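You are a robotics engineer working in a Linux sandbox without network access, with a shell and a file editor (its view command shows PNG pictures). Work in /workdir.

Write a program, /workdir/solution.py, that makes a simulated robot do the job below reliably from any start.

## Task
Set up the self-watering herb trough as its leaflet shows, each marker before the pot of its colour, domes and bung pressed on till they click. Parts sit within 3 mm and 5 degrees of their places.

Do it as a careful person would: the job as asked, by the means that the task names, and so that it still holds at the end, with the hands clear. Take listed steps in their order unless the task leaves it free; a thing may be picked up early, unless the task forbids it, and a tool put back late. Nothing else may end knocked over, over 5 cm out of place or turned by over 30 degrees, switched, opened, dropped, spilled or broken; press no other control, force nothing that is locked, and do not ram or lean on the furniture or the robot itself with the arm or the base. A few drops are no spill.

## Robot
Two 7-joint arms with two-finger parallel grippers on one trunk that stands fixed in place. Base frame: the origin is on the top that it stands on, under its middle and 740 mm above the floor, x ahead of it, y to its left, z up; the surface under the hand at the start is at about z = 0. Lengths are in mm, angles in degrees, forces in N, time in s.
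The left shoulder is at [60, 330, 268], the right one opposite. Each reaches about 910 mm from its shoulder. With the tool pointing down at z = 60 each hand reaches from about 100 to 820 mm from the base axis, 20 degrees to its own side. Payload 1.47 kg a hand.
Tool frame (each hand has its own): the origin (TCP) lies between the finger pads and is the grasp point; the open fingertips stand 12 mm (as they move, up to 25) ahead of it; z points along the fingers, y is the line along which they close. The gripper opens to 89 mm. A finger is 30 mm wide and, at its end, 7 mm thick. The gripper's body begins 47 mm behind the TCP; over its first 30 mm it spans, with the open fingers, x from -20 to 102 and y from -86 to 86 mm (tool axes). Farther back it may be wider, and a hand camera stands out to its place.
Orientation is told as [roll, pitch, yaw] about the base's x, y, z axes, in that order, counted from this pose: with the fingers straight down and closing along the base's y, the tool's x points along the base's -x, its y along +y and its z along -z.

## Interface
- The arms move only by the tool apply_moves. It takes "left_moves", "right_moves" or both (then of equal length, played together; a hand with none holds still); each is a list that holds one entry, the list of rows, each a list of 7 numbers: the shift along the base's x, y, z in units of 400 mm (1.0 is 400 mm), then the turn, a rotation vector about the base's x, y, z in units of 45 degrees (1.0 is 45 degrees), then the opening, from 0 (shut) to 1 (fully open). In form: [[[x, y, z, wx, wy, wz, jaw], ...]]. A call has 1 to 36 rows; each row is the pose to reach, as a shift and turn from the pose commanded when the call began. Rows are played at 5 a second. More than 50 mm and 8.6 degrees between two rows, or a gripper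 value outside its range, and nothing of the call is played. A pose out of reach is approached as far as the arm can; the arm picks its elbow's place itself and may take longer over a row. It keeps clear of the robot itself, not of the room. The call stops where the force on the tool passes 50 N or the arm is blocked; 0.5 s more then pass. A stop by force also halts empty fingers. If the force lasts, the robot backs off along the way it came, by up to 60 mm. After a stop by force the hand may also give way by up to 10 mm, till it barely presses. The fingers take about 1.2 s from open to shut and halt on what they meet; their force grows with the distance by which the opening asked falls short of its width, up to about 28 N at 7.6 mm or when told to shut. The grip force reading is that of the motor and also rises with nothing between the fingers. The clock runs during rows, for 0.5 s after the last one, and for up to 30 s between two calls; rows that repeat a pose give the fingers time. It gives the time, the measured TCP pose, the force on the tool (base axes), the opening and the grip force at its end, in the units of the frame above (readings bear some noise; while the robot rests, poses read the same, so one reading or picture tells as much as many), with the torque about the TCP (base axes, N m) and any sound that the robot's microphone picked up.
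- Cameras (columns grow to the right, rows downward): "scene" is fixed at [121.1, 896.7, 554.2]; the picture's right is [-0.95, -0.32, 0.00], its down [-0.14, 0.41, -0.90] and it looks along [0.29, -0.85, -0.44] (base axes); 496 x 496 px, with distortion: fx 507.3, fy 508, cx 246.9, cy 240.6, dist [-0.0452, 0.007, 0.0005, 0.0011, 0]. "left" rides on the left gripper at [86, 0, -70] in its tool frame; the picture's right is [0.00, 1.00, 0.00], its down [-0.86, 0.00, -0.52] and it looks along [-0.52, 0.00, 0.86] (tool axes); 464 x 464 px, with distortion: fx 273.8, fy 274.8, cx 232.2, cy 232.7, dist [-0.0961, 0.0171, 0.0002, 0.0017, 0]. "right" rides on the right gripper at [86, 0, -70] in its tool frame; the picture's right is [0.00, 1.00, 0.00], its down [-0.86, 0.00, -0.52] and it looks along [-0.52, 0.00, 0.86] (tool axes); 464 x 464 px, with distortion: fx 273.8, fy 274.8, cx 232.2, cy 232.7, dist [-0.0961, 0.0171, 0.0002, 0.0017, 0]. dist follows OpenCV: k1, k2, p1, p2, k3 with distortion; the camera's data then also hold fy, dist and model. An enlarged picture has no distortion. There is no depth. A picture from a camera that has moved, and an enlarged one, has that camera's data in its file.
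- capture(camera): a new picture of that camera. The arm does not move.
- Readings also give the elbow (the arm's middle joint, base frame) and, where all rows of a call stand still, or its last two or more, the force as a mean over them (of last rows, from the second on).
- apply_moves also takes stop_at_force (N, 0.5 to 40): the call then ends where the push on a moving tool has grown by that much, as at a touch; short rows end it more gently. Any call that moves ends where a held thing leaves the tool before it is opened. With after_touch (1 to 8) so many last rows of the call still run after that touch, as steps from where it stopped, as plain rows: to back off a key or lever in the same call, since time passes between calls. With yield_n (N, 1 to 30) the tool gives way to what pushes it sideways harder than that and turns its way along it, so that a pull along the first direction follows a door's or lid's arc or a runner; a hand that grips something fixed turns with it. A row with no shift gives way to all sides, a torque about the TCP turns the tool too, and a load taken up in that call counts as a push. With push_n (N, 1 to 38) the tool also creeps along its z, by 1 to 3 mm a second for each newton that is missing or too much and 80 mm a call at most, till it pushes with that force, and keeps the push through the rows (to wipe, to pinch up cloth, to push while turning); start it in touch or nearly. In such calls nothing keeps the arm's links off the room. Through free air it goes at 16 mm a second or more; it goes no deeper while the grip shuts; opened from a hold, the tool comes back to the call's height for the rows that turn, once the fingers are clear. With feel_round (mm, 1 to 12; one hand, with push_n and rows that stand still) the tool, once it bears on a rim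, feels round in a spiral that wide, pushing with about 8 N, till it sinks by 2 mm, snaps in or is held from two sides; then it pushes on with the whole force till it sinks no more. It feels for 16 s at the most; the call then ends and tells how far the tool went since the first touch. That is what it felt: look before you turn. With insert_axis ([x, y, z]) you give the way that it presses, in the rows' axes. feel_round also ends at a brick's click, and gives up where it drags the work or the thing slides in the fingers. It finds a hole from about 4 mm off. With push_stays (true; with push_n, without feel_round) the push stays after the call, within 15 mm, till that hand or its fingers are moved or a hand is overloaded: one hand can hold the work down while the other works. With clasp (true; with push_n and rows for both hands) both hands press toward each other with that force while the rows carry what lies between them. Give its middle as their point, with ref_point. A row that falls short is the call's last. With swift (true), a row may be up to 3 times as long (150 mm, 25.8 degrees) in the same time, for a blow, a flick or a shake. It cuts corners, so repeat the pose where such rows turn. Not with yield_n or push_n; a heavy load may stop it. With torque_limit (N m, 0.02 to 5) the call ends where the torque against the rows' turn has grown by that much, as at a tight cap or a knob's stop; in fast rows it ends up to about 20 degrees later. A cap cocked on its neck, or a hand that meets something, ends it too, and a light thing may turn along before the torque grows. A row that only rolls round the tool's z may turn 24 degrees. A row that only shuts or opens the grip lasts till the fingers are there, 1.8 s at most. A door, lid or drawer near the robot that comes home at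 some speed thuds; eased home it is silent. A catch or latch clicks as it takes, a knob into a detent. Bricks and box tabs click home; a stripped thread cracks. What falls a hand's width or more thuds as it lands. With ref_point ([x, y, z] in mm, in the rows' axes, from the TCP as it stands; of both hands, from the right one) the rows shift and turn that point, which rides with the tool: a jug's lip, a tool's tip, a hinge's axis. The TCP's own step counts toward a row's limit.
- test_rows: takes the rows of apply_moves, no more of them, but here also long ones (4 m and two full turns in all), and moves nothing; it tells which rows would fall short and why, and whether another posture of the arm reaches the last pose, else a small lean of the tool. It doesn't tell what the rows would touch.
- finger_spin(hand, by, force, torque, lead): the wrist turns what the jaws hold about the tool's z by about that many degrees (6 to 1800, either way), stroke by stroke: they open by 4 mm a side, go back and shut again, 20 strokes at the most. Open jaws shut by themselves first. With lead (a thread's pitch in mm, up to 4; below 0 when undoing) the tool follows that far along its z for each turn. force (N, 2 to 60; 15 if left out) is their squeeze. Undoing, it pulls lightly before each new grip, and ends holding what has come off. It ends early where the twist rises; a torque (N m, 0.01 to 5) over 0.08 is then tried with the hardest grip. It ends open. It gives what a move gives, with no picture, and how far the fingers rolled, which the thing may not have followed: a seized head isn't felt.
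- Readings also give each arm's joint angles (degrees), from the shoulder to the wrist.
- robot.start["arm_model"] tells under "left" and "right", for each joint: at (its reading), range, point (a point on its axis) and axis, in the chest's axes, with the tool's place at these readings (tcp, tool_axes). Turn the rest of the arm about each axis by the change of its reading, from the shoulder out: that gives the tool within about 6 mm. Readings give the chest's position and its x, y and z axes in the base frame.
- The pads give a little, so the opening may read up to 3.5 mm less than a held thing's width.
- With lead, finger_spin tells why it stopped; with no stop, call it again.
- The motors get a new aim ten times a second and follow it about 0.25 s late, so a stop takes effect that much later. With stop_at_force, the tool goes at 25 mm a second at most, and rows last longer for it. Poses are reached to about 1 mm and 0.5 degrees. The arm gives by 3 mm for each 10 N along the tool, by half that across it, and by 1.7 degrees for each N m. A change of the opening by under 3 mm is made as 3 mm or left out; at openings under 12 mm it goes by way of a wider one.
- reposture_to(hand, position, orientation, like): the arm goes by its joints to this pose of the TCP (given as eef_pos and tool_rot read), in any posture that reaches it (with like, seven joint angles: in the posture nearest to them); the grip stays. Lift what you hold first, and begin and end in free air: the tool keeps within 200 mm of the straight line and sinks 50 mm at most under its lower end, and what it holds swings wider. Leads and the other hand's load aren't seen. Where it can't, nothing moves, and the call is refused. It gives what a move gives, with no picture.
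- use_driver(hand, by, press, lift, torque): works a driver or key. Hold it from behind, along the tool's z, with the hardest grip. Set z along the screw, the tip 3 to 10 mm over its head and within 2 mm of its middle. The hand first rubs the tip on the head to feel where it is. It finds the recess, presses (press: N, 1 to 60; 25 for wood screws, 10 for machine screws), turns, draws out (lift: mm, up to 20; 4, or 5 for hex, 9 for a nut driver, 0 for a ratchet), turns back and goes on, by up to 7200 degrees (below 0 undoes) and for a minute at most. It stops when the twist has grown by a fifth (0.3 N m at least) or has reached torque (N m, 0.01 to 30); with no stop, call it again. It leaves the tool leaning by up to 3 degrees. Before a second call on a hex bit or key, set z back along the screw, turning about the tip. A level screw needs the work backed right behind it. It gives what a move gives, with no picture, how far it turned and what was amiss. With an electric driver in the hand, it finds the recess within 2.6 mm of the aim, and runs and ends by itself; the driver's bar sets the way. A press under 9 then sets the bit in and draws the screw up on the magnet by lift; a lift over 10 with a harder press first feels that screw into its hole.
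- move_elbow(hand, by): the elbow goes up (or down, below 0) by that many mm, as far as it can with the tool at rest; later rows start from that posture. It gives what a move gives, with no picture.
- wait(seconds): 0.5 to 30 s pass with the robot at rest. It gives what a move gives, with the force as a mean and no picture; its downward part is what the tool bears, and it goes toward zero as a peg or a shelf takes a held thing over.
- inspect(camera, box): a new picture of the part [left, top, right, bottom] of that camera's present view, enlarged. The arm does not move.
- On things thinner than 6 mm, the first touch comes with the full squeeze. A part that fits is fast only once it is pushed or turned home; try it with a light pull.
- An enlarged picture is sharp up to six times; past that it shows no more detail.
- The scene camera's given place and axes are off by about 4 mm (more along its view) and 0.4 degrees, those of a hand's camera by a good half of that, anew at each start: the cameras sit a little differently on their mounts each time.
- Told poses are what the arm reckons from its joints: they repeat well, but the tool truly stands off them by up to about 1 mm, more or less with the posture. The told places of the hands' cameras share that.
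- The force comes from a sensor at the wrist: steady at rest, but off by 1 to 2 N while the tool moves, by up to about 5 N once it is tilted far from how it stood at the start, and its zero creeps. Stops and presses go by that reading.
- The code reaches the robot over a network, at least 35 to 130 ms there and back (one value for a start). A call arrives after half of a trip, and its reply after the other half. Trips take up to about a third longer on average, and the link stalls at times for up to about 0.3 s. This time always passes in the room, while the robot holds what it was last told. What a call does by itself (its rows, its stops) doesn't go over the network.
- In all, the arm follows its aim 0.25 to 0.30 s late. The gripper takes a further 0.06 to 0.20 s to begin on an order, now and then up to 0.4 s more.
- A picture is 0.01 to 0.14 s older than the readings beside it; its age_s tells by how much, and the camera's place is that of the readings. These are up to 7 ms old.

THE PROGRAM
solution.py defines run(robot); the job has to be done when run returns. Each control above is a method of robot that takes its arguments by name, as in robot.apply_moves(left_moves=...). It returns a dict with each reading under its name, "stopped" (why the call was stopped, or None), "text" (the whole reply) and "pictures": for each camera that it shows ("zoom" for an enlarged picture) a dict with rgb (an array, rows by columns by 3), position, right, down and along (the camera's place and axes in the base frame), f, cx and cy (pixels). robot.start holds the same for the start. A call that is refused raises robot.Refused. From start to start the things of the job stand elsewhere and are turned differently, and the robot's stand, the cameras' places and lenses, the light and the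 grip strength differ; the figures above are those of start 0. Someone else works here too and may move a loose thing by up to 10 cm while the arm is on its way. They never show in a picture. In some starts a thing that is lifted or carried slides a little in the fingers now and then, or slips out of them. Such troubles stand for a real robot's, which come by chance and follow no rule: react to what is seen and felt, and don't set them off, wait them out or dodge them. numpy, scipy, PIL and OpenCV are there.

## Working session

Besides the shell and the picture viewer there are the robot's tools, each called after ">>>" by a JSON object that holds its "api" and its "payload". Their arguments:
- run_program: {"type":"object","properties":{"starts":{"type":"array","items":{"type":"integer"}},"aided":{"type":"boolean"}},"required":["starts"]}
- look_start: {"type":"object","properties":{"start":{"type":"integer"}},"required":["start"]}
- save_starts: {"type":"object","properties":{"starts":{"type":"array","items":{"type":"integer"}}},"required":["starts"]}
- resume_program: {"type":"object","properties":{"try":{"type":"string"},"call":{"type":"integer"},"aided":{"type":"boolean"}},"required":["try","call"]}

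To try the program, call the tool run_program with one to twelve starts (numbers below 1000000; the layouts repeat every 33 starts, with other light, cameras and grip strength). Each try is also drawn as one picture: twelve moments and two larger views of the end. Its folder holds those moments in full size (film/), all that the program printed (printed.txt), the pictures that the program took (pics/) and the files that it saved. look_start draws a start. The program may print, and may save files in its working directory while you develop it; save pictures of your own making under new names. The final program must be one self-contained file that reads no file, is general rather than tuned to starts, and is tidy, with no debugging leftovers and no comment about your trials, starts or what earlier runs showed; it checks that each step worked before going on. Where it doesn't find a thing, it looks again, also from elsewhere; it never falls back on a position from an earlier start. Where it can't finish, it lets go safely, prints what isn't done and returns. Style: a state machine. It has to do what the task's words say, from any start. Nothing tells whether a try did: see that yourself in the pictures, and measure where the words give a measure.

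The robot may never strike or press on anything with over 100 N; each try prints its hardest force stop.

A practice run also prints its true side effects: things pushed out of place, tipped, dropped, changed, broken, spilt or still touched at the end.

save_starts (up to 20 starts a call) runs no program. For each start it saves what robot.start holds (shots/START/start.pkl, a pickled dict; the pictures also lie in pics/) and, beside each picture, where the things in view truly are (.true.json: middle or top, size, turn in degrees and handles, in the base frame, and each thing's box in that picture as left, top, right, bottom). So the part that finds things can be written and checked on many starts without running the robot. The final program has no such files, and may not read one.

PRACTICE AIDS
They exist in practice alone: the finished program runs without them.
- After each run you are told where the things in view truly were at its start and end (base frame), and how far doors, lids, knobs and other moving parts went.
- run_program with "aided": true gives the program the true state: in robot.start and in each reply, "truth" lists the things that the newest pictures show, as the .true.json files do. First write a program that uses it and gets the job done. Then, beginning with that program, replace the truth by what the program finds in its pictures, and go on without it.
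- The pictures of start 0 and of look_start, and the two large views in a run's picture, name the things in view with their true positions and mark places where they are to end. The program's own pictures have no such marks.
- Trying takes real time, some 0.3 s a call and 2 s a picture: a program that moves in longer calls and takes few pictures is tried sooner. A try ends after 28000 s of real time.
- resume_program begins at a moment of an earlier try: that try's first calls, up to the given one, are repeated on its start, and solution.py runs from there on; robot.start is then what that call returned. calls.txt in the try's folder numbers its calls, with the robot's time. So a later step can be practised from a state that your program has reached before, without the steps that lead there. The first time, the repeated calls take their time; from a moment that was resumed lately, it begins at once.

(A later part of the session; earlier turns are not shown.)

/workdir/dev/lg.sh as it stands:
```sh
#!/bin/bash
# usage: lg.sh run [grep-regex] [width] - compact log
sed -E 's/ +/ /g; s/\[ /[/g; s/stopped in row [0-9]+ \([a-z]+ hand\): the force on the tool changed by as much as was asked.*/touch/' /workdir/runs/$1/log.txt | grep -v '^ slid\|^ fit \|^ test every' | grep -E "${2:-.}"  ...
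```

```bash
cd /workdir; dev/lg.sh 048_start162 "" 170 | head -150; tail -40 solution.py
```

```text
 stock True trough(248,66,-67) leaflet(644,74,-90) basilmarker(259,-321,86) mintmarker(269,-162,87) thymemarker(263,-241,85)
== basil marker t=438.0 right cost 2.39 w 2.8 lean -12 polar [200. 4. -98.] [482. 76. 37.] sp 18.8 G [5.2 -0. 61. ] slant 12 q [-28. -34. 2. 119. 1. 95. -1.]
 sight marker #0 at [259.5 -321.8 4.9] d [0.9 -0.4 -0.1] [-0.3 -1.1 0. ] sc 0.85 sh 0.97 TRUE err [0. -0.7 -0.1] tilt 1.2/1
 there marker 0.92
 r 446.2 n1 {'stop_at_force': 8} err [-0.4 0.1 0. ] [-0. -0.1 0.1] F [-0.6 -0.1 -0.6] op 18.7 0.1
 sight deck #1 at [249.7 66.3 39. ] d [1.2 0.4 -1. ] [-0.1 0. 0. ] sc 0.91 sh 0.97 TRUE err [-0.3 0.3 -1. ] tilt 0.1/0
 sight deck #2 at [249.6 66. 39.4] d [-0. -0.2 -0.6] [-0.1 -0.1 0.1] sc 0.79 sh 0.95 TRUE err [-0.4 0.1 -0.6] tilt 0.2/0
 r 465.8 n11 {'stop_at_force': 11} err [0.3 0.6 14.8] [-0.2 -0.2 0.1] F [-0.3 0. -0.1] op 2.7 25.4 touch
 in [0.5 0.5 9.8]
 slot [-3.5 0.9]
 MARKER basil marker [172.0, 144.0, 72.0] 0 None
 sight deck #3 at [249.6 66. 39.1] d [-0.1 0. -0.9] [-0. -0.1 -0. ] sc 0.82 sh 0.98 TRUE err [-0.4 0. -0.9] tilt 0.1/0
 sight marker #4 at [172.3 144.4 48.3] d [0.1 0.8 1.3] [0.3 0. 0.2] sc 0.94 sh 0.96 TRUE err [0.3 0.2 0.3] tilt 0.3/0
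 off marker [-0.1 0.3 0.1] tilt 0.2 TRUE err [0.4 -0.2 -0.9] tilt 0.2/0
== mint marker t=473.5 right cost 1.60 w 2.8 lean 0 polar [268. 39. 48.] [427. 70. 43.] sp 18.8 G [0. 0. 59.1] slant 0 q [54. 0. 20. 128. 11. 43. -47.]
 sight marker #5 at [270.2 -161.1 5. ] d [1.1 1.2 0. ] [0.2 -0.1 -0.9] sc 0.89 sh 0.98 TRUE err [0.1 0.9 0. ] tilt 0.2/0
 there marker 0.93
 r 481.6 n1 {'stop_at_force': 8} err [0.2 -0.1 0.2] [0.1 -0. 0.1] F [-0.7 -0.1 -1. ] op 18.7 0.1
 sight deck #6 at [249.4 65.8 38.8] d [-0.3 -0.2 -1.2] [-0. 0.1 -0. ] sc 0.90 sh 0.99 TRUE err [-0.6 -0.2 -1.2] tilt 0.1/0
 sight deck #7 at [249.6 65.9 39.3] d [0.2 0.2 -0.7] [0.1 -0.1 0. ] sc 0.77 sh 0.94 TRUE err [-0.4 -0.1 -0.7] tilt 0.1/0
 r 493.4 n11 {'stop_at_force': 11} err [0.2 1.4 18. ] [0.1 -0.1 0.3] F [-0.5 0.2 -0.3] op 2.7 24.8 touch
 in [0.3 1.6 13. ]
 slot [-0.6 -0.3]
 r 504.0 n1 {'push_n': 10, 'feel_round': 3, 'insert_axis': [0, 0, -1]} err [-2.8 1.9 -12.2] [-0.1 -0.1 -0.1] F [-0.9 0.4 -0.2] op 2.7 24.8 the right tool went since the f
 in [-2.3 3.2 0.8]
 MARKER basil marker [169.0, 143.0, 72.0] 6 None
 MARKER mint marker [201.0, 71.0, 72.0] 6 None
 sight deck #8 at [247.9 65.9 40.6] d [-1.7 -0.1 0.6] [0.2 0.1 0. ] sc 0.61 sh 0.69 TRUE err [-1. -0.2 0.6] tilt 0.2/0
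 sight marker #9 at [200.6 70.7 48.8] d [-1. -1.2 0. ] [0.6 -2.7 0.1] sc 0.75 sh 0.86 TRUE err [-1.4 -0.6 0.7] tilt 2.6/6
 off marker [-0.4 2.3 -0.1] tilt 5.5 TRUE err [-0.4 -0.1 0.7] tilt 5.5/6
 >>> verify -> choose t=507.5
== mint marker t=519.9 left cost 2.26 w 2.8 lean 0 polar [295. -62. -4.] [295. -61. -5.] sp 18.8 G [0. 0. 59.1] slant 5 q [-111. -17. -3. 106. -1. 91. 1.]
 sight marker #10 at [203.3 70.9 48.4] d [0.5 -0.9 -0.4] [-0.3 -0.2 0.4] sc 0.82 sh 0.99 TRUE err [0.1 -0.9 0.2] tilt 5.5/6
 there marker 0.48
 l 534.1 n1 {'stop_at_force': 8} err [0.2 -0.2 0.6] [0.1 -0.1 0. ] F [-0.2 -0.1 -0.4] op 18.7 0.0
 sight deck #11 at [247.9 65.8 38.9] d [0.1 -0.2 -1.1] [-0.2 0.3 0.4] sc 0.86 sh 0.95 TRUE err [-1. -0.2 -1.1] tilt 0.3/0
 sight deck #12 at [248.3 65.6 39.2] d [0.5 -0.1 -0.8] [-0.2 0. -0.2] sc 0.71 sh 0.97 TRUE err [-0.7 -0.4 -0.8] tilt 0.2/0
 l 545.4 n11 {'stop_at_force': 11} err [0.6 -0.9 6.4] [0.1 -0.2 -0.3] F [-0.3 0.5 0.2] op 2.7 24.8 touch
 in [0.8 -0.8 1.4]
 MARKER mint marker [203.0, 72.0, 72.0] 2 None
 sight deck #13 at [248.1 65.3 39.5] d [-0.2 -0.1 -0.5] [-0.4 0.3 -0.2] sc 0.77 sh 0.95 TRUE err [-0.9 -0.6 -0.5] tilt 0.5/0
 sight marker #14 at [203. 70.3 48.7] d [1.1 -1.1 1. ] [-0.4 1. 0.1] sc 0.86 sh 0.92 TRUE err [0.5 -1.4 0.7] tilt 1.5/2
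 off marker [-1.1 -1.1 0. ] tilt 1.6 TRUE err [0.2 -1.1 -0.3] tilt 2.0/2
== thyme marker t=556.4 right cost 1.88 w 2.8 lean 0 polar [221. 24. 62.] [373. 62. 51.] sp 18.8 G [0. 0. 59.1] slant 0 q [-43. -14. -2. 103. -0. 91. 0.]
 sight marker #15 at [265. -240.9 5. ] d [2.3 0.5 0. ] [0.3 0.2 0.5] sc 0.87 sh 0.99 TRUE err [0.1 1. 0. ] tilt 0.3/0
 there marker 0.91
 r 565.7 n1 {'stop_at_force': 8} err [-0.3 -0. 0.4] [0.1 0.1 0.3] F [-0.6 0.2 -0.7] op 18.7 0.0
 sight deck #16 at [248. 66. 39.6] d [0.1 1. -0.4] [-0. 0.3 0.5] sc 0.88 sh 0.94 TRUE err [-1. -0. -0.4] tilt 0.3/0
 MARKER mint marker [202.0, 71.0, 72.0] 1 None
 sight deck #17 at [248.5 66.2 40. ] d [0.7 0.2 0. ] [-0. 0.4 -0.5] sc 0.73 sh 0.84 TRUE err [0.5 0.2 0. ] tilt 0.4/0
 r 577.7 n11 {'stop_at_force': 11} err [0.5 0.3 12.9] [-0.3 0. -0. ] F [-0.5 -0.6 -0.6] op 2.7 24.8 touch
 in [0.4 0.1 7.9]
 MARKER thyme marker [234.0, 3.0, 72.0] 3 None
 sight deck #18 at [248.2 67.8 39.5] d [0. 1.7 -0.5] [-0.1 0.4 -0.6] sc 0.76 sh 0.90 TRUE err [0.3 0.9 -0.5] tilt 0.5/0
 sight marker #19 at [234.1 4. 48.6] d [1.6 1.5 0.8] [-0.1 0.2 1. ] sc 0.88 sh 0.88 TRUE err [0.4 1.1 0.6] tilt 0.7/3
 off marker [0.4 -1.6 0. ] tilt 3.0 TRUE err [-0.5 0.4 -0.1] tilt 3.4/3
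 >>> verify -> choose t=581.0
== thyme marker t=592.9 right cost 12.62 w 46 lean 0 polar [377. 62. -39.] [375. 63. -40.] sp 62 G [0. 0. 52.4] slant 3 q [-43. -14. -2. 103. -0. 90. 0.]
 sight marker #20 at [232.5 2.5 47.8] d [0.4 -0.4 -0.1] [-0. -0.1 -0.1] sc 0.89 sh 0.97 TRUE err [-0.2 0. -0.2] tilt 3.3/3
 there marker 0.78
 r 602.8 n1 {'stop_at_force': 8} err [0.1 -0.1 0. ] [0. 0.1 -0.2] F [-0.6 -0.1 -0.2] op 62.0 0.0
 held marker #21 at [234.1 3.4 117.9] d [0.4 0.1 -0.3] [0.2 -0.3 -0.2] sc 0.93 sh 0.99 TRUE err [0.2 -0.2 -0.2] tilt 3.0/3
 sight deck #22 at [248.6 67.6 39.7] d [0.7 -0.2 -0.3] [0.1 -0.1 0.6] sc 0.99 sh 1.00 TRUE err [0.6 0.6 -0.3] tilt 0.1/0
 held marker #23 at [232.9 2.9 133.7] d [0.3 0.1 0.3] [-0.2 0.7 -0.2] sc 0.91 sh 0.95 TRUE err [1.5 0.2 -0.3] tilt 1.6/1
 held marker #24 at [233.6 2. 67.1] d [0.3 0.1 -0.2] [0. -0. -0.1] sc 0.88 sh 1.00 TRUE err [0.2 -0.1 -0.9] tilt 1.0/1
 sight deck #25 at [248.4 67.6 39.7] d [-0.3 -0. -0.3] [0.1 -0.3 -0. ] sc 0.86 sh 0.95 TRUE err [0.3 0.6 -0.3] tilt 0.3/0
 r 614.6 n11 {'stop_at_force': 11} err [-0.2 0.3 4.9] [0.1 0. 0.1] F [-0.9 -0.3 0.6] op 46.0 27.6 touch
 in [-0.2 0.4 -0.1]
 MARKER thyme marker [234.0, 3.0, 72.0] 6 None
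 sight deck #26 at [248. 67.6 39.5] d [-0.6 -0.1 -0.5] [-0. -0. -0.] sc 0.76 sh 0.73 TRUE err [-0. 0.6 -0.5] tilt 0.0/0
 sight marker #27 at [231.9 2.1 47.4] d [-0.9 -0. -0.2] [-2.5 5.2 0.1] sc 0.81 sh 0.96 TRUE err [0.1 0.2 -0.8] tilt 5.8/6
 off marker [0.4 -2.7 -0.2] tilt 5.7 TRUE err [0.2 0.3 -0.5] tilt 5.7/6
 >>> verify -> choose t=618.1
== thyme marker t=625.3 right cost 12.69 w 46 lean -6 polar [376. 62. -39.] [373. 63. -39.] sp 62 G [0. 2.4 53.5] slant 0 q [-43. -14. -2. 103. -0. 91. 0.]
 sight marker #28 at [232.2 2. 47.4] d [0.2 -0.3 -0.2] [-0. 0.1 0.1] sc 0.88 sh 0.97 TRUE err [0.5 -0.1 -0.7] tilt 5.8/6
 there marker 0.87
 r 634.9 n1 {'stop_at_force': 8} err [0.1 0.2 0.2] [0.1 0.1 -0.1] F [-0.4 -0.1 -0.7] op 62.0 0.0
 MARKER mint marker [202.0, 73.0, 72.0] 0 None
 held marker #29 at [234.5 2.6 117.6] d [0.4 -0.7 0.2] [-0.7 -1.3 -0.4] sc 0.91 sh 0.95 TRUE err [0.2 -0.2 -0.5] tilt 5.0/5
 sight deck #30 at [248. 67.2 39.4] d [-0. -0.4 -0.6] [0. -0.1 -0.1] sc 0.98 sh 0.99 TRUE err [-0.1 0.2 -0.6] tilt 0.1/0
 held marker #31 at [232.4 2.1 133.6] d [0.3 -0.5 0.4] [-0.2 -0.7 -0.7] sc 0.91 sh 0.95 TRUE err [0.6 0. -0.4] tilt 0.5/1
 held marker #32 at [232.1 1.5 66.8] d [0.2 -0.7 0. ] [-0.5 -1.1 -0.7] sc 0.85 sh 0.95 TRUE err [-0.1 -0.4 -1.2] tilt 0.4/1
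 sight deck #33 at [248.1 67.4 39.2] d [0. 0.1 -0.8] [0.1 -0.2 -0. ] sc 0.94 sh 0.99 TRUE err [0. 0.4 -0.8] tilt 0.2/0
 r 646.8 n11 {'stop_at_force': 11} err [0.4 0.4 5. ] [-0.3 -0.1 -0.1] F [-0.6 -0.6 0.5] op 46.0 22.9 touch
 in [0.6 0.1 0. ]
 MARKER thyme marker [233.0, 2.0, 72.0] 0 None
 sight deck #34 at [248. 67.4 38.7] d [-0.2 -0.1 -1.3] [-0. 0. 0.1] sc 0.89 sh 0.98 TRUE err [0. 0.4 -1.3] tilt 0.0/0
 sight marker #35 at [233.2 1.7 46.9] d [0.4 -0.3 0.2] [-0.4 -0.3 0.6] sc 0.81 sh 0.94 TRUE err [0.1 -0.2 -1.1] tilt 0.5/0
 off marker [-0.1 -0.1 -0.1] tilt 0.3 TRUE err [-0.1 -0.2 -1.3] tilt 0.3/0
 >>> choose -> <lambda> t=650.3
 >>> <lambda> -> finish t=650.3
                for t in TRUTH[0] or []:
                    if t['name'].endswith('marker') and 66<t['centre'][2]<73 and LEAN.get(t['name'])!=t['tilt']: LEAN[t['name']]=t['tilt']; say('   MARKER',t['name'],t['centre'],t['tilt'],x.get('clock'))
                    key=(t['name'],*np.round(np.array(t['centre'])/20))
                    if t.get('tilt',0)>35 and key not in SEEN: SEEN.add(key); say('   LYING',t['name'],t['centre'],t['tilt']); t['centre'][2]<140 and SUM.append(f"LYING({t['name'][-6:]},{[int(x) for x in t['centre']]},{t['tilt']})")
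            return x
        return g
NORMAL={'begin':'survey','survey':'choose','choose':'locate review','locate':'take','take':'lift','lift':'carry','carry':'aim','aim':'insert','insert':'release','release':'verify','verify':'done press','press':'done','done':'choose','review':'finish','finish':'None','offer':'receive','receive':'choose','hunt':'choose'}
def run(robot):
    job=JOB[0]=Job(Spy(robot)); state=job.begin; t0=time.time()
    try:
        while state:
            name=state.__name__; state=state(); nxt=state.__name__ if state else 'None'
            if nxt=='locate':
                G=job.plan.grasp; say(f"== {job.step} t={job.link.last['clock']} {job.arm.name} cost {job.plan.cost:.2f} w {job.plan.width} lean {job.plan.lean:.0f} polar {job.arm.polar(job.part.pose@G).round()} {'RAISE' if job.plan.hands_over else 'ASIDE' if job.plan.rescue else job.arm.polar(job.target()@G).round()} sp {job.plan.spread} G {G[:3,3]} slant {180-tilt_of(job.part.pose@G):.0f} q {job.arm.read('joint angles').round()}")
                SUM.append('|'+(job.step.herb[:1]+job.step.kind.name[:2])+(f"(c{job.plan.cost:.0f})" if job.plan.cost>4 else ''))
            elif nxt not in NORMAL.get(name,''): say(f'  >>> {name} -> {nxt} t={job.link.last["clock"]}'); SUM.append(f'{name}>{nxt}')
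    except Exception: say(traceback.format_exc()); print(traceback.format_exc()[-900:])
    pickle.dump(LOG,open('log.pkl','wb')); pickle.dump(MOVES,open('moves.pkl','wb')); open('log.txt','w').write('\n'.join(TXT)+'\n')
    print(' '.join(SUM),'leans',list(LEAN.values()),'real',round(time.time()-t0))
SURVEYS=5; DONE=9; STOP=12

_init=Job.__init__
def init(self,robot):
    r=robot.r; st=dict(r.start); base=pickle.load(open('/workdir/shots/0/start.pkl','rb'))
    st={**base,**st,**r.wait(seconds=0.5)}; st['pictures']={n:r.capture(camera=n)['pictures'][n] for n in('left','right')}
    robot.start=st
    _init(self,robot)
    for s in self.steps[:DONE]: s.part=Part(s.kind,standing(0,0,-500),s.herb)
    if 'STOP' in globals(): self.steps=self.steps[:STOP]
Job.__init__=init

_lift=Job.lift; DID=set()
def lift(self):
    if self.part.kind is MARKER and self.part.herb not in DID:
        DID.add(self.part.herb)
        self.held=self.held@pose({"basil":(0,0,9),"mint":(3.5,0,0),"thyme":(-3,0,8)}[self.part.herb])
    return _lift(self)
Job.lift=lift
Job.review=lambda self: self.finish
```

```bash
cd /workdir; sed -n 338,425p src/80_job.py
```

```text
    def seek(self, part, seat):
        """Looks all round a seat that seems empty; tells of the part as examine does."""
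        found = self.study(part)
        if found is None:
            return None
        part.pose, part.fallen = found.pose, True
        return sits_well(part.kind, part.pose, self.base() @ seat)

    def visit(self, step):
        """Examines the part of a finished step from where it shows best, then from elsewhere."""
        part, options = step.part, []
        top = apply(part.pose, (0, 0, part.kind.size[3]))
        points = apply(part.pose, part_points(part.kind))
        for arm, facing in itertools.product(self.arms, range(0, 360, 20)):
            T = viewpoint(top, facing, 210)
            hidden = hidden_by(self.screens(arm, part), points, (T @ MOUNT)[:3, 3])
            cost = (arm.strain(T) + 4 * hidden.mean() + (arm is not self.arm)
                    + abs(arm.polar(T)[2] - arm.polar(arm.tool)[2]) / 300
                    + 2 * (part.kind is MARKER) * abs(T[:3, 0] @ part.pose[:3, 0]))
            options.append((cost, facing, arm, T))
        options.sort(key=lambda option: option[0])
        others = [option for option in options if abs(wrap(option[1] - options[0][1])) > 50]
        for _, _, self.arm, T in (options[0], others[0]):
            self.bring(self.arm, T)
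            sits = self.examine(part, step.seat, LEAN_AT_END)
            if sits:
                break
        return sits

    def take_stock(self):
        """Finds the trough, the leaflet and the loose parts that stand; tells whether all were there."""
        chart, found, complete = Chart(self.views, self.feet()), [], True
        kept = [p for p in self.loose if p.fallen or overlap(p, self.trough)] if self.trough else []
        todo = [step for step in self.todo() if step is not self.step or self.held is None]
        wanted = Counter([(TROUGH, ""), (LEAFLET, "")] + [(step.kind, step.herb) for step in todo])
        wanted -= Counter((p.kind, p.herb) for p in kept)
        if any(p.kind is DECK for p in kept):
            found.append(self.trough)
            del wanted[TROUGH, ""]
        for kind, herb in sorted(wanted, key=lambda w: SEARCH_ORDER.index(w[0])):
            ghosts = [p.pose for p in self.ghosts if p.kind is kind]
            parts = chart.find(kind, herb, wanted[kind, herb], found + kept * (kind is not TROUGH), ghosts)
            found += parts
            complete &= len(parts) == wanted[kind, herb]
        self.loose = kept + [p for p in found if p.kind not in (TROUGH, LEAFLET)]
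        known = [T for T, _ in self.fixtures]
        for p in found:
            if all(gap(p.pose, T) > 6 for T in known):
                self.fixtures += fixed_prisms(p, found)
            if p.kind is TROUGH:
                front = yaw_of(self.trough.pose) if self.trough else -90
                p.pose = standing(*p.pose[:3, 3], front + wrap(yaw_of(p.pose) - front, 180))
                self.trough = p
                self.level_trough()
        note("stock", found, complete)
        return complete

    def leads_to(self, step):
        """Where a missing part may lie: where it was last expected, then at patches of its colour."""
        kind, leads = step.kind, [p for p in self.ghosts[::-1] if alike(p, step)]
        if kind is WICK:
            leads += [Part(kind, self.base() @ standing(x + 39, 0)) for x in STATIONS]
        if kind in PATCH_RADII:
            now, earlier = (Chart(views, self.feet()) for views in (self.views, self.first_views))
            tone = "glass" if kind is DOME else step.herb or kind.name
            leads += [Part(kind, standing(*xy), step.herb) for xy in now.patches(tone, PATCH_RADII[kind], earlier)]
        tall = Room([post((0, 0), 47, 70), *(prism for prism in self.fixtures if prism[1][3] > 60)])
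        for lead in leads:
            known = [p for p in self.loose + self.seated() + self.searched if p.tone == lead.tone]
            if (all(norm((lead.middle - p.middle)[:2]) > 30 for p in known)
                    and 0 < lead.middle[0] < 760 and not tall.crowding(lead.middle[None], 2, 1)):
                yield lead

    def study(self, lead):
        """Looks for a part near the lead, from all round; returns it as it lies there, or None."""
        kind, high = lead.kind, overlap(lead, self.trough)
        point = np.array([*lead.middle[:2], 15 + high * (75 if kind is DOME else 40)])
        reach, height = (190, 300) if kind is DECK else (85, 190)
        cost, arm, poses = plan_study(self.rooms(), point, height + 15 * (self.step.tries // 4))
        if cost > 50:
            return None
        self.arm, views = arm, []
        arm.grip(0)
        for T in poses:
            if not self.bring(arm, T) and norm((arm.tool - T)[:3, 3]) > 40:
                return None
            views.append(arm.look(point + box_points((-reach, -reach, 0), (reach, reach, 0), reach)))
```

```bash
cd /workdir; cat src/10_geom.py src/20_shapes.py src/30_vision.py
```

```text
import functools
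import itertools
import re
from collections import Counter
from dataclasses import dataclass, replace

import cv2
import numpy as np
from scipy.spatial.transform import Rotation

# ---------------------------------------------------------------- poses (4 x 4; mm, degrees)

UP = np.array([0.0, 0.0, 1.0])


def pose(xyz=(0, 0, 0), rot=None):
    T = np.eye(4)
    T[:3, 3] = xyz
    if rot is not None:
        T[:3, :3] = rot
    return T


def rotvec(v):
    return Rotation.from_rotvec(np.asarray(v, float), degrees=True).as_matrix()


def turn_between(a, b):
    """Rotation vector, in base axes, that turns pose a into pose b."""
    return Rotation.from_matrix(b[:3, :3] @ a[:3, :3].T).as_rotvec(degrees=True)


def standing(x, y, z=0.0, yaw=0.0):
    return pose((x, y, z), rotvec((0, 0, yaw)))


def moved(T, shift=(0, 0, 0), turn=(0, 0, 0), pivot=(0, 0, 0)):
    """T shifted along the base axes and turned about a point given in its own frame."""
    rot = rotvec(turn) @ T[:3, :3]
    return pose(T[:3, 3] + shift + (T[:3, :3] - rot) @ pivot, rot)


def raised(T, dz):
    return moved(T, (0, 0, dz))


def inv(T):
    return pose(-T[:3, :3].T @ T[:3, 3], T[:3, :3].T)


def apply(T, points):
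    return np.asarray(points, float) @ T[:3, :3].T + T[:3, 3]


def norm(v):
    return np.linalg.norm(v, axis=-1)


def unit(v):
    return v / (norm(v)[..., None] + 1e-12)


def wrap(angle, period=360.0):
    return (angle + period / 2) % period - period / 2


def heading(v):
    return np.degrees(np.arctan2(v[1], v[0]))


def yaw_of(T):
    return heading(T[:3, 0])


def tilt_of(T):
    return np.degrees(np.arccos(np.clip(T[2, 2], -1, 1)))


def gap(a, b):
    """Level distance between two poses."""
    return norm(a[:2, 3] - b[:2, 3])


# ---------------------------------------------------------------- shapes
# An outline is an array of rows [point, tangent] in the shape's own frame.

def line(a, b, step=2.0):
    a, b = np.array(a, float), np.array(b, float)
    n = max(2, int(norm(b - a) / step))
    points = a + (np.arange(n)[:, None] + 0.5) / n * (b - a)
    return np.c_[points, np.tile(unit(b - a), (n, 1))]


def ring(x, y, z, radius, step=2.0):
    t = np.linspace(0, 2 * np.pi, max(16, int(2 * np.pi * radius / step)), endpoint=False)
    c, s, o = np.cos(t), np.sin(t), np.zeros_like(t)
    return np.c_[x + radius * c, y + radius * s, z + o, -s, c, o]


def frame(x, y, z, length, width, corner=0.0, step=2.0):
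    a, b = length / 2, width / 2
    sides = []
    for s in (-1, 1):
        sides.append(line((x - a + corner, y + s * b, z), (x + a - corner, y + s * b, z), step))
        sides.append(line((x + s * a, y - b + corner, z), (x + s * a, y + b - corner, z), step))
    return np.vstack(sides)


def box_points(low, high, step):
    """A grid of points through a box."""
    ticks = [np.linspace(a, b, int(np.ceil((b - a) / step)) + 1) for a, b in zip(low, high)]
    return np.array(list(itertools.product(*ticks)))


def behind_boxes(points, eye, boxes):
    """Which points are hidden from the eye by boxes given as (low corner, high corner)."""
    ray = eye - points
    ray = np.where(np.abs(ray) < 1e-9, 1e-9, ray)
    hidden = np.zeros(len(points), bool)
    for low, high in boxes:
        a, b = (np.array(low) - points) / ray, (np.array(high) - points) / ray
        enter, leave = np.minimum(a, b).max(1), np.maximum(a, b).min(1)
        hidden |= (enter < leave) & (leave > 0) & (enter < 1)
    return hidden


class Blocky:
    """A shape with fixed edges; its boxes hide the edges behind them."""

    def __init__(self, edges, boxes=()):
        self.edges = np.vstack([np.zeros((0, 6)), *edges])
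        self.boxes = [(np.array(low) + 0.3, np.array(high) - 0.3) for low, high in boxes]

    def outline(self, eye):
        return self.edges[~self.hides(self.edges[:, :3], eye)]

    def hides(self, points, eye):
        return behind_boxes(points, eye, self.boxes)


class Round:
    """A solid turned about z. Its profile lists (radius, height) from the foot upward."""

    def __init__(self, profile, rings=(), flanks=None, step=1.5):
        self.r, self.z = np.array(profile, float).T
        self.z = self.z + 1e-4 * np.arange(len(self.z))
        self.edges = np.vstack([ring(0, 0, z, r, step) for r, z in list(profile) + list(rings)])
        self.flanks = flanks or [p for p in zip(profile, profile[1:]) if p[1][1] - p[0][1] > 4]
        self.step = step

    def outline(self, eye):
        parts = [self.edges]
        for (r0, z0), (r1, z1) in self.flanks:
            at_eye = r0 + (r1 - r0) * (eye[2] - z0) / (z1 - z0)
            if abs(at_eye) < 0.95 * norm(eye[:2]):
                for side in (-1, 1):
                    t = np.arctan2(eye[1], eye[0]) + side * np.arccos(at_eye / norm(eye[:2]))
                    c, s = np.cos(t), np.sin(t)
                    parts.append(line((r0 * c, r0 * s, z0), (r1 * c, r1 * s, z1), self.step))
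        edges = np.vstack(parts)
        return edges[~self.hides(edges[:, :3], eye)]

    def hides(self, points, eye):
        way = np.geomspace(0.7, 90, 24)[:, None, None] * unit(eye - points) + points
        radius = np.interp(way[..., 2], self.z, self.r, left=-1, right=-1)
        return (norm(way[..., :2]) < radius - 0.15).any(0)


class Group:
    """Several shapes, each given with its pose in the group's frame."""

    def __init__(self, members):
        self.members = members

    def outline(self, eye):
        parts = []
        for shape, T in self.members:
            edges = shape.outline(apply(inv(T), eye))
            parts.append(np.c_[apply(T, edges[:, :3]), edges[:, 3:] @ T[:3, :3].T])
        edges = np.vstack(parts)
        return edges[~hidden_by(self.members, edges[:, :3], eye)]


def hidden_by(screens, points, eye):
    """Which points are hidden from the eye by shapes given with their poses."""
    hidden = np.zeros(np.shape(points)[:-1], bool)
    for shape, T in screens:
        back = inv(T)
        hidden |= shape.hides(apply(back, points), apply(back, eye))
    return hidden


# ---------------------------------------------------------------- pictures and shape fitting

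SWELL = 0.1     # blur and glare make a thing look wider or narrower by about this much


class View:
    """A picture and the pose of its camera (x right, y down, z along the view)."""

    def __init__(self, picture, camera, screens=()):
        self.picture, self.rgb = picture, picture["rgb"]
        self.camera, self.eye = camera, camera[:3, 3]
        self.focal = np.array([picture["f"], picture.get("fy", picture["f"])])
        self.centre = np.array([picture["cx"], picture["cy"]]) - 0.5
        self.dist = np.array(picture.get("dist", np.zeros(5)), float)
        self.screens = list(screens)
        self.size = np.array(self.rgb.shape[1::-1])
        self.level = (self.rgb / (np.median(self.rgb) + 25)).astype(np.float32)
        self.soft = cv2.GaussianBlur(self.level, (0, 0), 0.8)
        self.cache = {}

    def seen_from(self, camera):
        return View(self.picture, camera)

    def behind(self, screens):
        """The same view with more shapes, given with their poses, that hide what is behind them."""
        return View(self.picture, self.camera, self.screens + screens)

    def project(self, points):
        local = (points - self.eye) @ self.camera[:3, :3]
        depth = np.maximum(local[..., 2], 1e-3)
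        u, v = np.clip(local[..., 0] / depth, -3, 3), np.clip(local[..., 1] / depth, -3, 3)
        if self.dist.any():
            k1, k2, p1, p2, k3 = self.dist
            r2 = u * u + v * v
            g = 1 + r2 * (k1 + r2 * (k2 + r2 * k3))
            u, v = (u * g + 2 * p1 * u * v + p2 * (r2 + 2 * u * u),
                    v * g + p1 * (r2 + 2 * v * v) + 2 * p2 * u * v)
        return np.stack([u, v], -1) * self.focal + self.centre

    def on_level(self, pixels, z):
        """The points at height z that these pixels show."""
        flat = (np.array(pixels, float).reshape(-1, 1, 2) - self.centre) / self.focal
        flat = cv2.undistortPoints(flat, np.eye(3), self.dist)[:, 0]
        rays = np.c_[flat, np.ones(len(flat))] @ self.camera[:3, :3].T
        return self.eye + rays * ((z - self.eye[2]) / np.minimum(rays[:, 2], -1e-3))[:, None]

    def scale(self, points):
        """Pixels to a millimetre."""
        return self.focal[0] / np.maximum((points - self.eye) @ self.camera[:3, 2], 1.0)

    def shows(self, points, margin=3):
        uv = self.project(points)
        inside = ((uv > margin) & (uv < self.size - 1 - margin)).all(-1)
        return inside & ~hidden_by(self.screens, points, self.eye)

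    def edge_field(self, blur):
        """Per pixel the edge's doubled direction, of length 1 where the edge is strong."""
        if blur not in self.cache:
            tone = cv2.GaussianBlur(np.log(self.level + 0.17), (0, 0), blur)
            gx, gy = (cv2.Sobel(tone, cv2.CV_32F, *d) * (blur / 8) for d in ((1, 0), (0, 1)))
            xx, xy, yy = (gx * gx).sum(2), (gx * gy).sum(2), (gy * gy).sum(2)
            self.cache[blur] = np.dstack([xx - yy, 2 * xy]) / (xx + yy + 0.035 ** 2)[..., None]
        return self.cache[blur]

    def trace(self, shape, T):
        """The shape's visible edge points (base frame), their pixels and their normals."""
        edges = shape.outline(apply(inv(T), self.eye))
        points, tangents = apply(T, edges[:, :3]), edges[:, 3:] @ T[:3, :3].T
        seen = self.shows(points)
        points, tangents = points[seen], tangents[seen]
        uv = self.project(points)
        along = unit(self.project(points + 0.1 * tangents) - uv)
        return points, uv, np.c_[-along[:, 1], along[:, 0]]


def sample(image, uv, outside=cv2.BORDER_CONSTANT):
    """Image values at an (n, m, 2) array of pixels."""
    return cv2.remap(image, uv.astype(np.float32), None, cv2.INTER_LINEAR, borderMode=outside)


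def agreement(view, shape, T, shifts, slack, most=240):
    """For each shift of the shape the mean agreement of its outline with the picture's edges."""
    points, uv, normals = view.trace(shape, T)
    if len(points) < 12:
        return np.zeros(len(shifts)), 0
    keep = np.linspace(0, len(points) - 1, min(len(points), most)).astype(int)
    points, (nx, ny) = points[keep], normals[keep].T
    blur = float(np.clip(np.round(slack * np.median(view.scale(points)) * 2) / 2, 0.7, 6))
    found = sample(view.edge_field(blur), view.project(points + shifts[:, None]))
    return (found[..., 0] * (nx * nx - ny * ny) + found[..., 1] * (2 * nx * ny)).mean(1), len(uv)


def search(views, shape, starts, reach, step, axes=((1, 0, 0), (0, 1, 0))):
    """The best pose among the starts and their shifts on a grid, short ones first, and its score."""
    counts = np.ceil(np.broadcast_to(reach, len(axes)) / step)
    ticks = [np.arange(-n, n + 1) * step for n in counts]
    shifts = np.array(list(itertools.product(*ticks))) @ np.array(axes, float)
    best, best_score = starts[0], -1.0
    for T in starts:
        scores, counts = zip(*(agreement(v, shape, T, shifts, 0.45 * step) for v in views))
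        total = np.array(counts) @ np.array(scores) / max(sum(counts), 1) - 0.004 * norm(shifts)
        if total.max() > best_score:
            best, best_score = moved(T, shifts[total.argmax()]), total.max()
    return best, best_score


def match(views, shape, T, slack=0.8):
    """How well the shape's outline lies on the pictures' edges, up to 1."""
    return search(views, shape, [T], 0, slack)[1]


def nearest_edges(view, uv, normals, reach):
    """Along each normal the offset (pixels) of the strongest edge near by, and whether one is."""
    t = np.arange(-np.ceil(reach) - 1.5, np.ceil(reach) + 1.6, 0.5)
    strip = sample(view.soft, uv[:, None] + t[:, None] * normals[:, None], cv2.BORDER_REPLICATE)
    slope, t = norm(strip[:, 2:] - strip[:, :-2]), t[1:-1]
    peak = (slope[:, 1:-1] >= slope[:, :-2]) & (slope[:, 1:-1] > slope[:, 2:])
    worth = peak * np.sqrt(slope[:, 1:-1]) * np.exp(-0.7 * (t[1:-1] / reach) ** 2)
    rows, k = np.arange(len(uv)), worth.argmax(1) + 1
    a, b, c = slope[rows, k - 1], slope[rows, k], slope[rows, k + 1]
    offset = t[k] + 0.25 * np.clip((a - c) / np.minimum(a - 2 * b + c, -1e-9), -2, 2)
    return offset, peak[rows, k - 1] & (b > 0.018)


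def refine(views, shape, start, loose, reaches=(2.0, 1.2, 0.8, 0.6, 0.5), prior=None, axes=None,
           pivot=(0, 0, 0)):
    """Fits the shape's pose to the pictures' edges.

    loose tells how far the pose may lie from the prior: three shifts of the shape's pivot and three
    turns about it, along the given axes. Returns the pose and the share of the outline found.
    """
    prior = start if prior is None else prior
    axes = np.eye(3) if axes is None else axes
    stiffness = np.diag(1 / np.maximum([*loose, SWELL], 1e-3) ** 2)
    T, share = start, 0.0
    for reach in reaches:
        rows, misses, spans, total = [], [], [], 0
        for view in views:
            points, uv, normals = view.trace(shape, T)
            if len(points) < 6:
                continue
            scale = np.median(view.scale(points))
            span = max(reach * scale, 1.2)
            offset, found = nearest_edges(view, uv, normals, span)
            pull = np.stack([((view.project(points + 0.1 * a) - uv) * normals).sum(1) * 10
                             for a in axes.T], 1)
            lever = np.cross((points - apply(T, pivot)) @ axes, pull) * np.pi / 180
            outward = unit(apply(inv(T), points) * (1, 1, 0)) @ T[:3, :3].T @ axes
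            rows.append(np.c_[pull, lever, (outward * pull).sum(1)][found] / scale)
            misses.append(offset[found] / scale)
            spans.append(np.full(found.sum(), span / scale))
            total += len(points)
        if sum(map(len, misses)) < 8:
            return T, 0.0
        J, miss, span = np.vstack(rows), np.concatenate(misses), np.concatenate(spans)
        away = np.r_[(apply(T, pivot) - apply(prior, pivot)) @ axes, turn_between(prior, T) @ axes, 0]
        step = np.zeros(7)
        for _ in range(5):
            weight = 1 / (1 + ((miss - J @ step) / (0.3 * span)) ** 2)
            weight *= min(1.0, 60 / len(miss)) / (0.2 * span) ** 2
            step = np.linalg.solve((J.T * weight) @ J + stiffness,
                                   (J.T * weight) @ miss - stiffness @ away)
        T = moved(T, axes @ step[:3], axes @ step[3:6], pivot)
        share = (np.abs(miss - J @ step) < 0.6 * span).sum() / total
    return T, share
```

```bash
cd /workdir; cat src/40_parts.py src/50_arm.py
```

```text
# ---------------------------------------------------------------- the kit
# Each frame lies under the middle of the part's foot. The deck's x points to the bung's end.

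HERBS = ("basil", "mint", "thyme")
STATIONS = (-102.0, -24.0, 54.0)
LEDGE, RIM, PLATE, FLOOR, IN_HOLDER = 40.0, 53.0, 8.0, 8.0, 5.0
POT_ROW, MARKER_ROW, FLOAT_HOLE, BUNG_HOLE = 14.0, -40.0, (118.0, 27.0), (116.0, -21.0)


def deck_shape():
    edges = [frame(0, 0, PLATE, 290, 104, 5, 3), ring(*BUNG_HOLE, PLATE, 12.25, 1.5),
             ring(*FLOAT_HOLE, PLATE, 6.25, 1.5)]
    for x in STATIONS:
        edges += [ring(x, POT_ROW, PLATE, 7.25), ring(x, POT_ROW, 18, 27, 3),
                  ring(x, POT_ROW, 18, 24.7, 3), frame(x, MARKER_ROW, 20, 22.1, 12.1, 2, 1.5),
                  frame(x, MARKER_ROW, 20, 12.5, 3.5, 0.6, 1.5)]
    sockets = [((x - 11, MARKER_ROW + y - 2, PLATE - 1), (x + 11, MARKER_ROW + y + 2, 20))
               for x in STATIONS for y in (-4, 4)]
    return Blocky(edges, [((-145, -52, 0), (145, 52, PLATE)), *sockets])


def trough_shape():
    edges = [frame(0, 0, RIM, 308, 122, 5, 4), frame(0, 0, RIM, 291.6, 105.6, 3, 4),
             frame(0, 0, LEDGE, 277.7, 91.7, 3, 6)]
    walls = [((-154, y - 4.1, 0), (154, y + 4.1, RIM)) for y in (-56.9, 56.9)]
    walls += [((x - 4.1, -61, 0), (x + 4.1, 61, RIM)) for x in (-149.9, 149.9)]
    return Blocky(edges, walls)


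def marker_shape():
    edges = []
    for y in (-1.4, 1.4):
        edges += [line((-22, y, 47.8), (22, y, 47.8), 1), line((-4, y, 0.6), (4, y, 0.6), 1)]
        for s in (-1, 1):
            edges += [line((s * 22.9, y, 27), (s * 22.9, y, 47), 1),
                      line((s * 7, y, 26.15), (s * 22, y, 26.15), 1),
                      line((s * 6, y, 3), (s * 6, y, 26), 1)]
    edges += [line((x, -1.1, z), (x, 1.1, z), 0.4) for x in (-22.7, 22.7) for z in (26.4, 47.5)]
    return Blocky(edges, [((-22.9, -1.4, 26.15), (22.9, 1.4, 47.8)), ((-6, -1.4, 0.6), (6, 1.4, 27))])


def stick_shape(radius, chamfer, length):
    return Round([(radius - chamfer, 0), (radius, chamfer), (radius, length - chamfer),
                  (radius - chamfer, length)], step=1.0)


def on_leaflet(x, z):
    return x, -96.5 + 0.51 * z, z


def leaflet_shape():
    corners = [on_leaflet(x, z) for x, z in ((-210, 265), (-210, 2), (210, 2), (210, 265))]
    return Blocky([line(a, b, 6) for a, b in zip(corners, corners[1:])])


@dataclass(eq=False)
class Kind:
    name: str
    shape: object
    size: tuple        # half length, half width, corner radius, height
    width: float       # between the pads
    hold: tuple        # where the fingertips go
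    travel: float      # from the first touch to the seat
    proud: float       # how far above its seat it may stand when it is let go
    period: float = 0  # the turn after which it looks the same; 0 if it is round
    clicks: bool = False

    @property
    def middle(self):
        return UP * self.size[3] / 2


LEAFLET = Kind("leaflet", leaflet_shape(), (210, 97, 0, 265), 0, (), 0, 0, 360)
TROUGH = Kind("trough", trough_shape(), (154, 61, 5, RIM), 0, (), 0, 0, 180)
DECK = Kind("deck", deck_shape(), (145, 52, 5, 20), 54, (STATIONS[1], POT_ROW, 9.5), 13, 3, 360)
WICK = Kind("wick", stick_shape(7.0, 2.0, 67), (7, 7, 7, 67), 14, (0, 0, 52), 40, 5)
FLOAT = Kind("float", stick_shape(5.95, 1.5, 85), (6, 6, 6, 85), 12, (0, 0, 63), 40, 5)
BUNG = Kind("bung", Round([(10.6, 0), (12, 1.5), (12, 8), (16, 8), (16, 20), (14, 22)], step=1.0),
            (16, 16, 16, 22), 32, (0, 0, 11), 8, 4, clicks=True)
POT = Kind("pot", Round([(22.3, 0), (26, 39), (30, 39), (30, 47), (27, 47), (27, 53)], [(24.5, 53)]),
           (30, 30, 30, 76), 60, (0, 0, 31), 27, 3.5)
MARKER = Kind("marker", marker_shape(), (23, 1.5, 0, 48), 2.8, (0, 0, 34), 12, 3.5, 180)
DOME = Kind("dome", Round([(7.9, 48), (7.9, 61.5), (6.5, 63)], [(30.5, 0), (30.5, 4), (24, 43)],
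                          [((7.9, 48), (7.9, 61.5)), ((30.2, 4), (29.9, 37))]),
            (31, 31, 31, 63), 16, (0, 0, 50), 6, 4.2, clicks=True)
STICKS, IN_BLOCKS = (WICK, FLOAT), (WICK, FLOAT, MARKER)
HOLDER = Blocky([], [((-26, -26, -5), (26, 26, 17.5))])


@dataclass(eq=False)
class Part:
    kind: Kind
    pose: np.ndarray
    herb: str = ""
    fallen: bool = False  # found by a close search, in whatever way it lies

    @property
    def tone(self):
        return self.herb or self.kind.name

    @property
    def middle(self):
        return apply(self.pose, self.kind.middle)

    @property
    def askew(self):
        return tilt_of(self.pose) > 12

    @property
    def lying(self):
        return tilt_of(self.pose) > 50 and self.kind is not DECK


@dataclass(eq=False)
class Step:
    """One part to put in; its seat is told in the deck's frame (the deck's in the trough's)."""
    kind: Kind
    seat: np.ndarray
    herb: str = ""
    part: Part = None
    tries: int = 0
    failed: tuple = ()       # the ways of holding the part that came to nothing
    home: np.ndarray = None  # where the part stood on the table

    def __str__(self):
        return f"{self.herb} {self.kind.name}".strip()


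def leaflet_steps():
    herbs = list(zip(STATIONS, HERBS))
    return ([Step(DECK, standing(0, 0, LEDGE))]
            + [Step(WICK, standing(x, POT_ROW, FLOOR - LEDGE)) for x in STATIONS]
            + [Step(FLOAT, standing(*FLOAT_HOLE, FLOOR - LEDGE)), Step(BUNG, standing(*BUNG_HOLE))]
            + [Step(POT, standing(x, POT_ROW, PLATE), herb) for x, herb in herbs]
            + [Step(MARKER, standing(x, MARKER_ROW, PLATE), herb) for x, herb in herbs]
            + [Step(DOME, standing(x, POT_ROW, PLATE + 47)) for x in STATIONS])


# ---------------------------------------------------------------- arms

JAW, FELL_SHORT = 88.8, "fell short"
DOWN = np.diag([1.0, -1.0, -1.0])
MOUNT = pose((85.6, 0, -69.8), rotvec((0, -31.12, 0)) @ rotvec((0, 0, 90)))
UPPER_ARM, FOREARM, WRIST_OUT, WRIST_BACK = 297.7, 351.2, 76.0, 247.0


def fingertip(opening):
    """How far the fingertips stand ahead of the TCP."""
    return np.sqrt(55 ** 2 - (opening / 2 - 8) ** 2) - 29.5


def finger_boxes(opening):
    """Fingers and their links, in the tool's frame."""
    h, tip = opening / 2, fingertip(opening)
    sides = [(15, h, h + 8, tip - 11, tip), (15, h, h + 13, tip - 44, tip - 11),
             (19, h, h + 22, tip - 50, tip - 38), (19, h, h + 32, tip - 62, tip - 49),
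             (20, 0, h + 42, -100, tip - 62)]
    return [((-x, min(s * a, s * b), low), (x, max(s * a, s * b), high))
            for x, a, b, low, high in sides for s in (-1, 1)]


def finger_edges():
    """The edges of the open fingers that the hand's camera sees."""
    edges = []
    for s in (-1, 1):
        h = s * JAW / 2
        edges += [line((-12, h, 11.65), (11, h, 11.7), 0.7),
                  line((-14.4, h, 8), (-14.4, h, -14), 0.7),
                  line((14.1, h + s * 2.8, 12.8), (14.1, h + s * 6, 12.8), 0.3),
                  line((15.1, h + s * 7.7, 8), (15.1, h + s * 7.7, -2), 0.7),
                  line((10.1, h + s * 12.35, -3), (10.1, h + s * 12.45, -16), 0.7)]
    return Blocky(edges)


def facing_of(tool):
    """The side of the hand that its camera is on."""
    return heading(tool[:3, 1]) + 90


def ramp(value, easy, hard):
    """0 on the easy side, 1 at the hard limit, and prohibitive past it."""
    t = np.maximum((value - easy) / (hard - easy), 0)
    return np.where(t > 1, 100 * t, t * t)


def between(a, b, step):
    """Poses along the straight way from a to b."""
    shift, turn = b[:3, 3] - a[:3, 3], turn_between(a, b)
    n = int(max(1, np.ceil(norm(shift) / step), np.ceil(norm(turn) / 7.5)))
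    return [moved(a, shift * k / n, turn * k / n) for k in range(1, n + 1)]


def through(stops, step):
    return [T for a, b in zip(stops, stops[1:]) for T in between(a, b, step)]


class Link:
    """The robot and its latest readings."""

    def __init__(self, robot):
        self.robot, self.last, self.clicks = robot, robot.start, 0

    def call(self, control, **arguments):
        self.last = getattr(self.robot, control)(**arguments)
        self.clicks += bool(re.search(r"heard:.*(snap|click)", self.last["text"]))
        return self.last


class Arm:
    def __init__(self, link, name):
        start = link.robot.start
        self.link, self.name, self.side = link, name, 1 if name == "left" else -1
        self.shoulder, self.far_shoulder = (
            start["chest position"] + start["arm_model"][n]["point"][0] @ np.array(start["chest axes"])
            for n in (name, "right" if name == "left" else "left"))
        self.lens = View(start["pictures"][name], MOUNT)
        self.mount, self.jaw, self.asked = MOUNT, JAW, self.tool
        self.wood = None    # the table's tone in this hand's camera

    def read(self, what):
        return np.array(self.link.last[f"{self.name}_{what}"], float)

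    @property
    def tool(self):
        turn = Rotation.from_euler("xyz", self.read("tool_rot"), degrees=True).as_matrix()
        return pose(self.read("eef_pos"), turn @ np.diag([-1.0, 1.0, -1.0]))

    @property
    def leaning(self):
        """Whether the elbow has strayed to one side."""
        return abs(self.read("joint angles")[2]) > 35

    # reach

    def posture(self, T):
        """Joint angles with the elbow up, and the wrist's distance from the shoulder."""
        axis = T[:3, 2]
        flange = T[:3, 3] - WRIST_BACK * axis - self.shoulder
        forearm = unit(flange * (1, 1, 0))
        for _ in range(4):
            out = unit(forearm - (forearm @ axis) * axis)
            wrist = flange - WRIST_OUT * out
            span = norm(wrist)
            d = np.clip(span, 130, UPPER_ARM + FOREARM - 1)
            lift = np.arccos((UPPER_ARM ** 2 + d * d - FOREARM ** 2) / (2 * UPPER_ARM * d))
            fold = np.arccos((UPPER_ARM ** 2 + FOREARM ** 2 - d * d) / (2 * UPPER_ARM * FOREARM))
            q2 = 79.8 - np.degrees(lift + np.arcsin(wrist[2] / span))
            q4 = 202.9 - np.degrees(fold)
            slope = np.radians(q2 + q4)
            forearm = np.sin(slope) * unit(wrist * (1, 1, 0)) + np.cos(slope) * UP
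        swing = np.degrees(np.arctan2(out @ T[:3, 1], out @ T[:3, 0]))
        q6 = np.degrees(np.arccos(np.clip(forearm @ axis, -1, 1)))
        return np.array([-self.side * heading(wrist), q2, 0, q4, 0, q6, self.side * swing]), span

    def strain(self, T):
        """How near the pose takes the arm to the ends of its joints, or to the other arm."""
        joints, span = self.posture(T)
        apart = norm((apply(T, (0, 0, -130)) - self.far_shoulder)[:2])
        return float(2 * ramp(span, 175, 105) + 2 * ramp(span, 590, 645) + 3 * ramp(apart, 250, 160)
                     + 3 * ramp(abs(joints[6]), 120, 181) + 10 * (abs(joints[6]) > 170) + ramp(joints[5], 25, 10))

    def polar(self, T):
        """Radius, bearing, and the camera's side counted from outward."""
        arm = T[:2, 3] - self.shoulder[:2]
        joint, now = self.side * self.posture(T)[0][6], self.side * self.read("joint angles")[6]
        if min(abs(joint), abs(now)) > 160:
            joint = now + wrap(joint - now)
        return np.array([norm(arm), heading(arm), joint + wrap(facing_of(T) - heading(arm) - joint)])

    def at(self, radius, bearing, swing, z, tilt=DOWN):
        spot = self.shoulder + rotvec((0, 0, bearing))[:, 0] * radius
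        return pose((*spot[:2], z), rotvec((0, 0, bearing + swing)) @ tilt)

    def lookout(self, radius, bearing, z):
        return self.at(radius, self.side * bearing, 0, z)

    def arc(self, start, end, height, pull, count):
        """Poses round the shoulder, none below that height, drawn in by pull half way."""
        a, b = (np.r_[self.polar(T), max(T[2, 3], height)] for T in (start, end))
        tilts = [pose(rot=rotvec((0, 0, -facing_of(T))) @ T[:3, :3]) for T in (start, end)]
        lean, way = turn_between(*tilts), []
        for t in np.linspace(0, 1, count):
            radius, bearing, swing, z = a + t * (b - a)
            radius = max(radius - pull * np.sin(np.pi * t), min(a[0], b[0], 300))
            way.append(self.at(radius, bearing, swing, z, rotvec(lean * t) @ tilts[0][:3, :3]))
        return way

    def route(self, start, end, height, pull):
        """Up, over and down, in steps that the robot takes as rows."""
        way = self.arc(start, end, height, pull, 41)
        kept = [start, way[0]]
        for T, after in zip(way[1:], way[2:]):
            if len(between(kept[-1], after, 45)) > 1:
                kept.append(T)
        return through(kept + [way[-1], end], 45)

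    # moves

    def row(self, T):
        return [*((T[:3, 3] - self.asked[:3, 3]) / 400).tolist(),
                *(turn_between(self.asked, T) / 45).tolist(), self.jaw / JAW]

    def reaches(self, stops, height):
        """Asks the robot whether the arm gets to these poses in turn, going over at that height."""
        way = []
        for start, end in zip([self.asked, *stops], stops):
            way += [*self.arc(start, end, height, 0, 6), end]
        rows = np.array([self.row(T) for T in way])
        for before, turn in zip(rows[:, 3:6], rows[1:, 3:6]):
            turn[:] = min(turn, turn - 360 / 45 * unit(turn), key=lambda way_round: norm(way_round - before))
        reply = self.link.robot.test_rows(**{f"{self.name}_moves": [rows.tolist()]})
        return "fall short" not in reply["text"]

    def play(self, poses, settle=2, **options):
        """Goes through the poses; returns why it didn't get to the last one, or None."""
        poses = list(poses) + [poses[-1]] * settle
        while poses:
            rows = []
            while poses and len(rows) < 36 and norm(turn_between(self.asked, poses[0])) < 165:
                T = poses.pop(0)
                rows.append(self.row(T))
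            reply = self.link.call("apply_moves", **{f"{self.name}_moves": [rows]}, **options)
            miss, twist = self.tool[:3, 3] - T[:3, 3], turn_between(T, self.tool)
            self.asked = moved(T, 0.25 * miss, 0.25 * twist)
            if reply["stopped"] or norm(miss) > 2 or norm(twist) > 1.5:
                self.asked = self.tool
            if reply["stopped"] or norm(miss) > 8 or norm(twist) > 5:
                return reply["stopped"] or FELL_SHORT
        return None

    def move(self, T, step=40.0, **options):
        return self.play(between(self.asked, T, step), **options)

    def grip(self, opening):
        self.jaw = float(np.clip(opening, 0, JAW))
        self.play([self.asked])
        return float(self.read("opening"))

    def holds(self, width):
        return max(width - 7, width / 2) < self.read("opening") < width + 3

    def reposture(self, T):
        """Goes by the joints to the pose, elbow up."""
        turn = Rotation.from_matrix(T[:3, :3] @ np.diag([-1.0, 1.0, -1.0]))
        try:
            self.link.call("reposture_to", hand=self.name, position=T[:3, 3].tolist(),
                           orientation=turn.as_euler("xyz", degrees=True).tolist(),
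                           like=self.posture(T)[0].tolist())
        except self.link.robot.Refused:
            return False
        self.asked = moved(T, *((self.tool[:3, 3] - T[:3, 3]) / 4, turn_between(T, self.tool) / 4))
        return True

    # pictures

    def fingers(self):
        return Blocky([], finger_boxes(self.read("opening") - 2)), self.tool

    def look(self, points=None):
        """The whole view of the hand's camera, or the part of it round the points enlarged."""
        tool, robot = self.tool, self.link.robot
        screens = [self.fingers()]
        if points is None:
            return View(robot.capture(camera=self.name)["pictures"][self.name], tool @ self.mount, screens)
        uv = self.lens.project(apply(MOUNT @ inv(tool @ self.mount), points))
        uv, full = np.clip(uv, 0, self.lens.size), self.lens.size.min()
        if np.ptp(uv, axis=0).max() > 0.9 * full:
            return self.look()
        half = np.clip(np.ptp(uv, axis=0).max() / 2, full / 12, full / 2)
        middle = np.clip((uv.min(0) + uv.max(0)) / 2, half, self.lens.size - half)
        box = np.r_[middle - half, middle + half].round().astype(int).tolist()
        return View(robot.inspect(camera=self.name, box=box)["pictures"]["zoom"], tool @ self.mount, screens)

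    def calibrate(self):
        """Finds where the camera sits from its view of the open fingers."""
        shape, tool = finger_edges(), self.tool
        views = [self.look(apply(tool, box_points((-22, y - 16, -24), (22, y + 16, 20), 50)))
                 for y in (-50, 50)]
        views = [view.seen_from(MOUNT) for view in views]
        starts = [pose(MOUNT[:3, 2] * along) for along in range(-9, 10)]
        T, _ = search(views, shape, starts, 4, 0.5, MOUNT[:3, :2].T)
        T, share = refine(views, shape, T, (3, 3, 3, 0.15, 0.15, 0.15), (1, 0.7, 0.5, 0.3))
        if share > 0.7:
            self.mount = inv(T) @ MOUNT
        return share > 0.7
```

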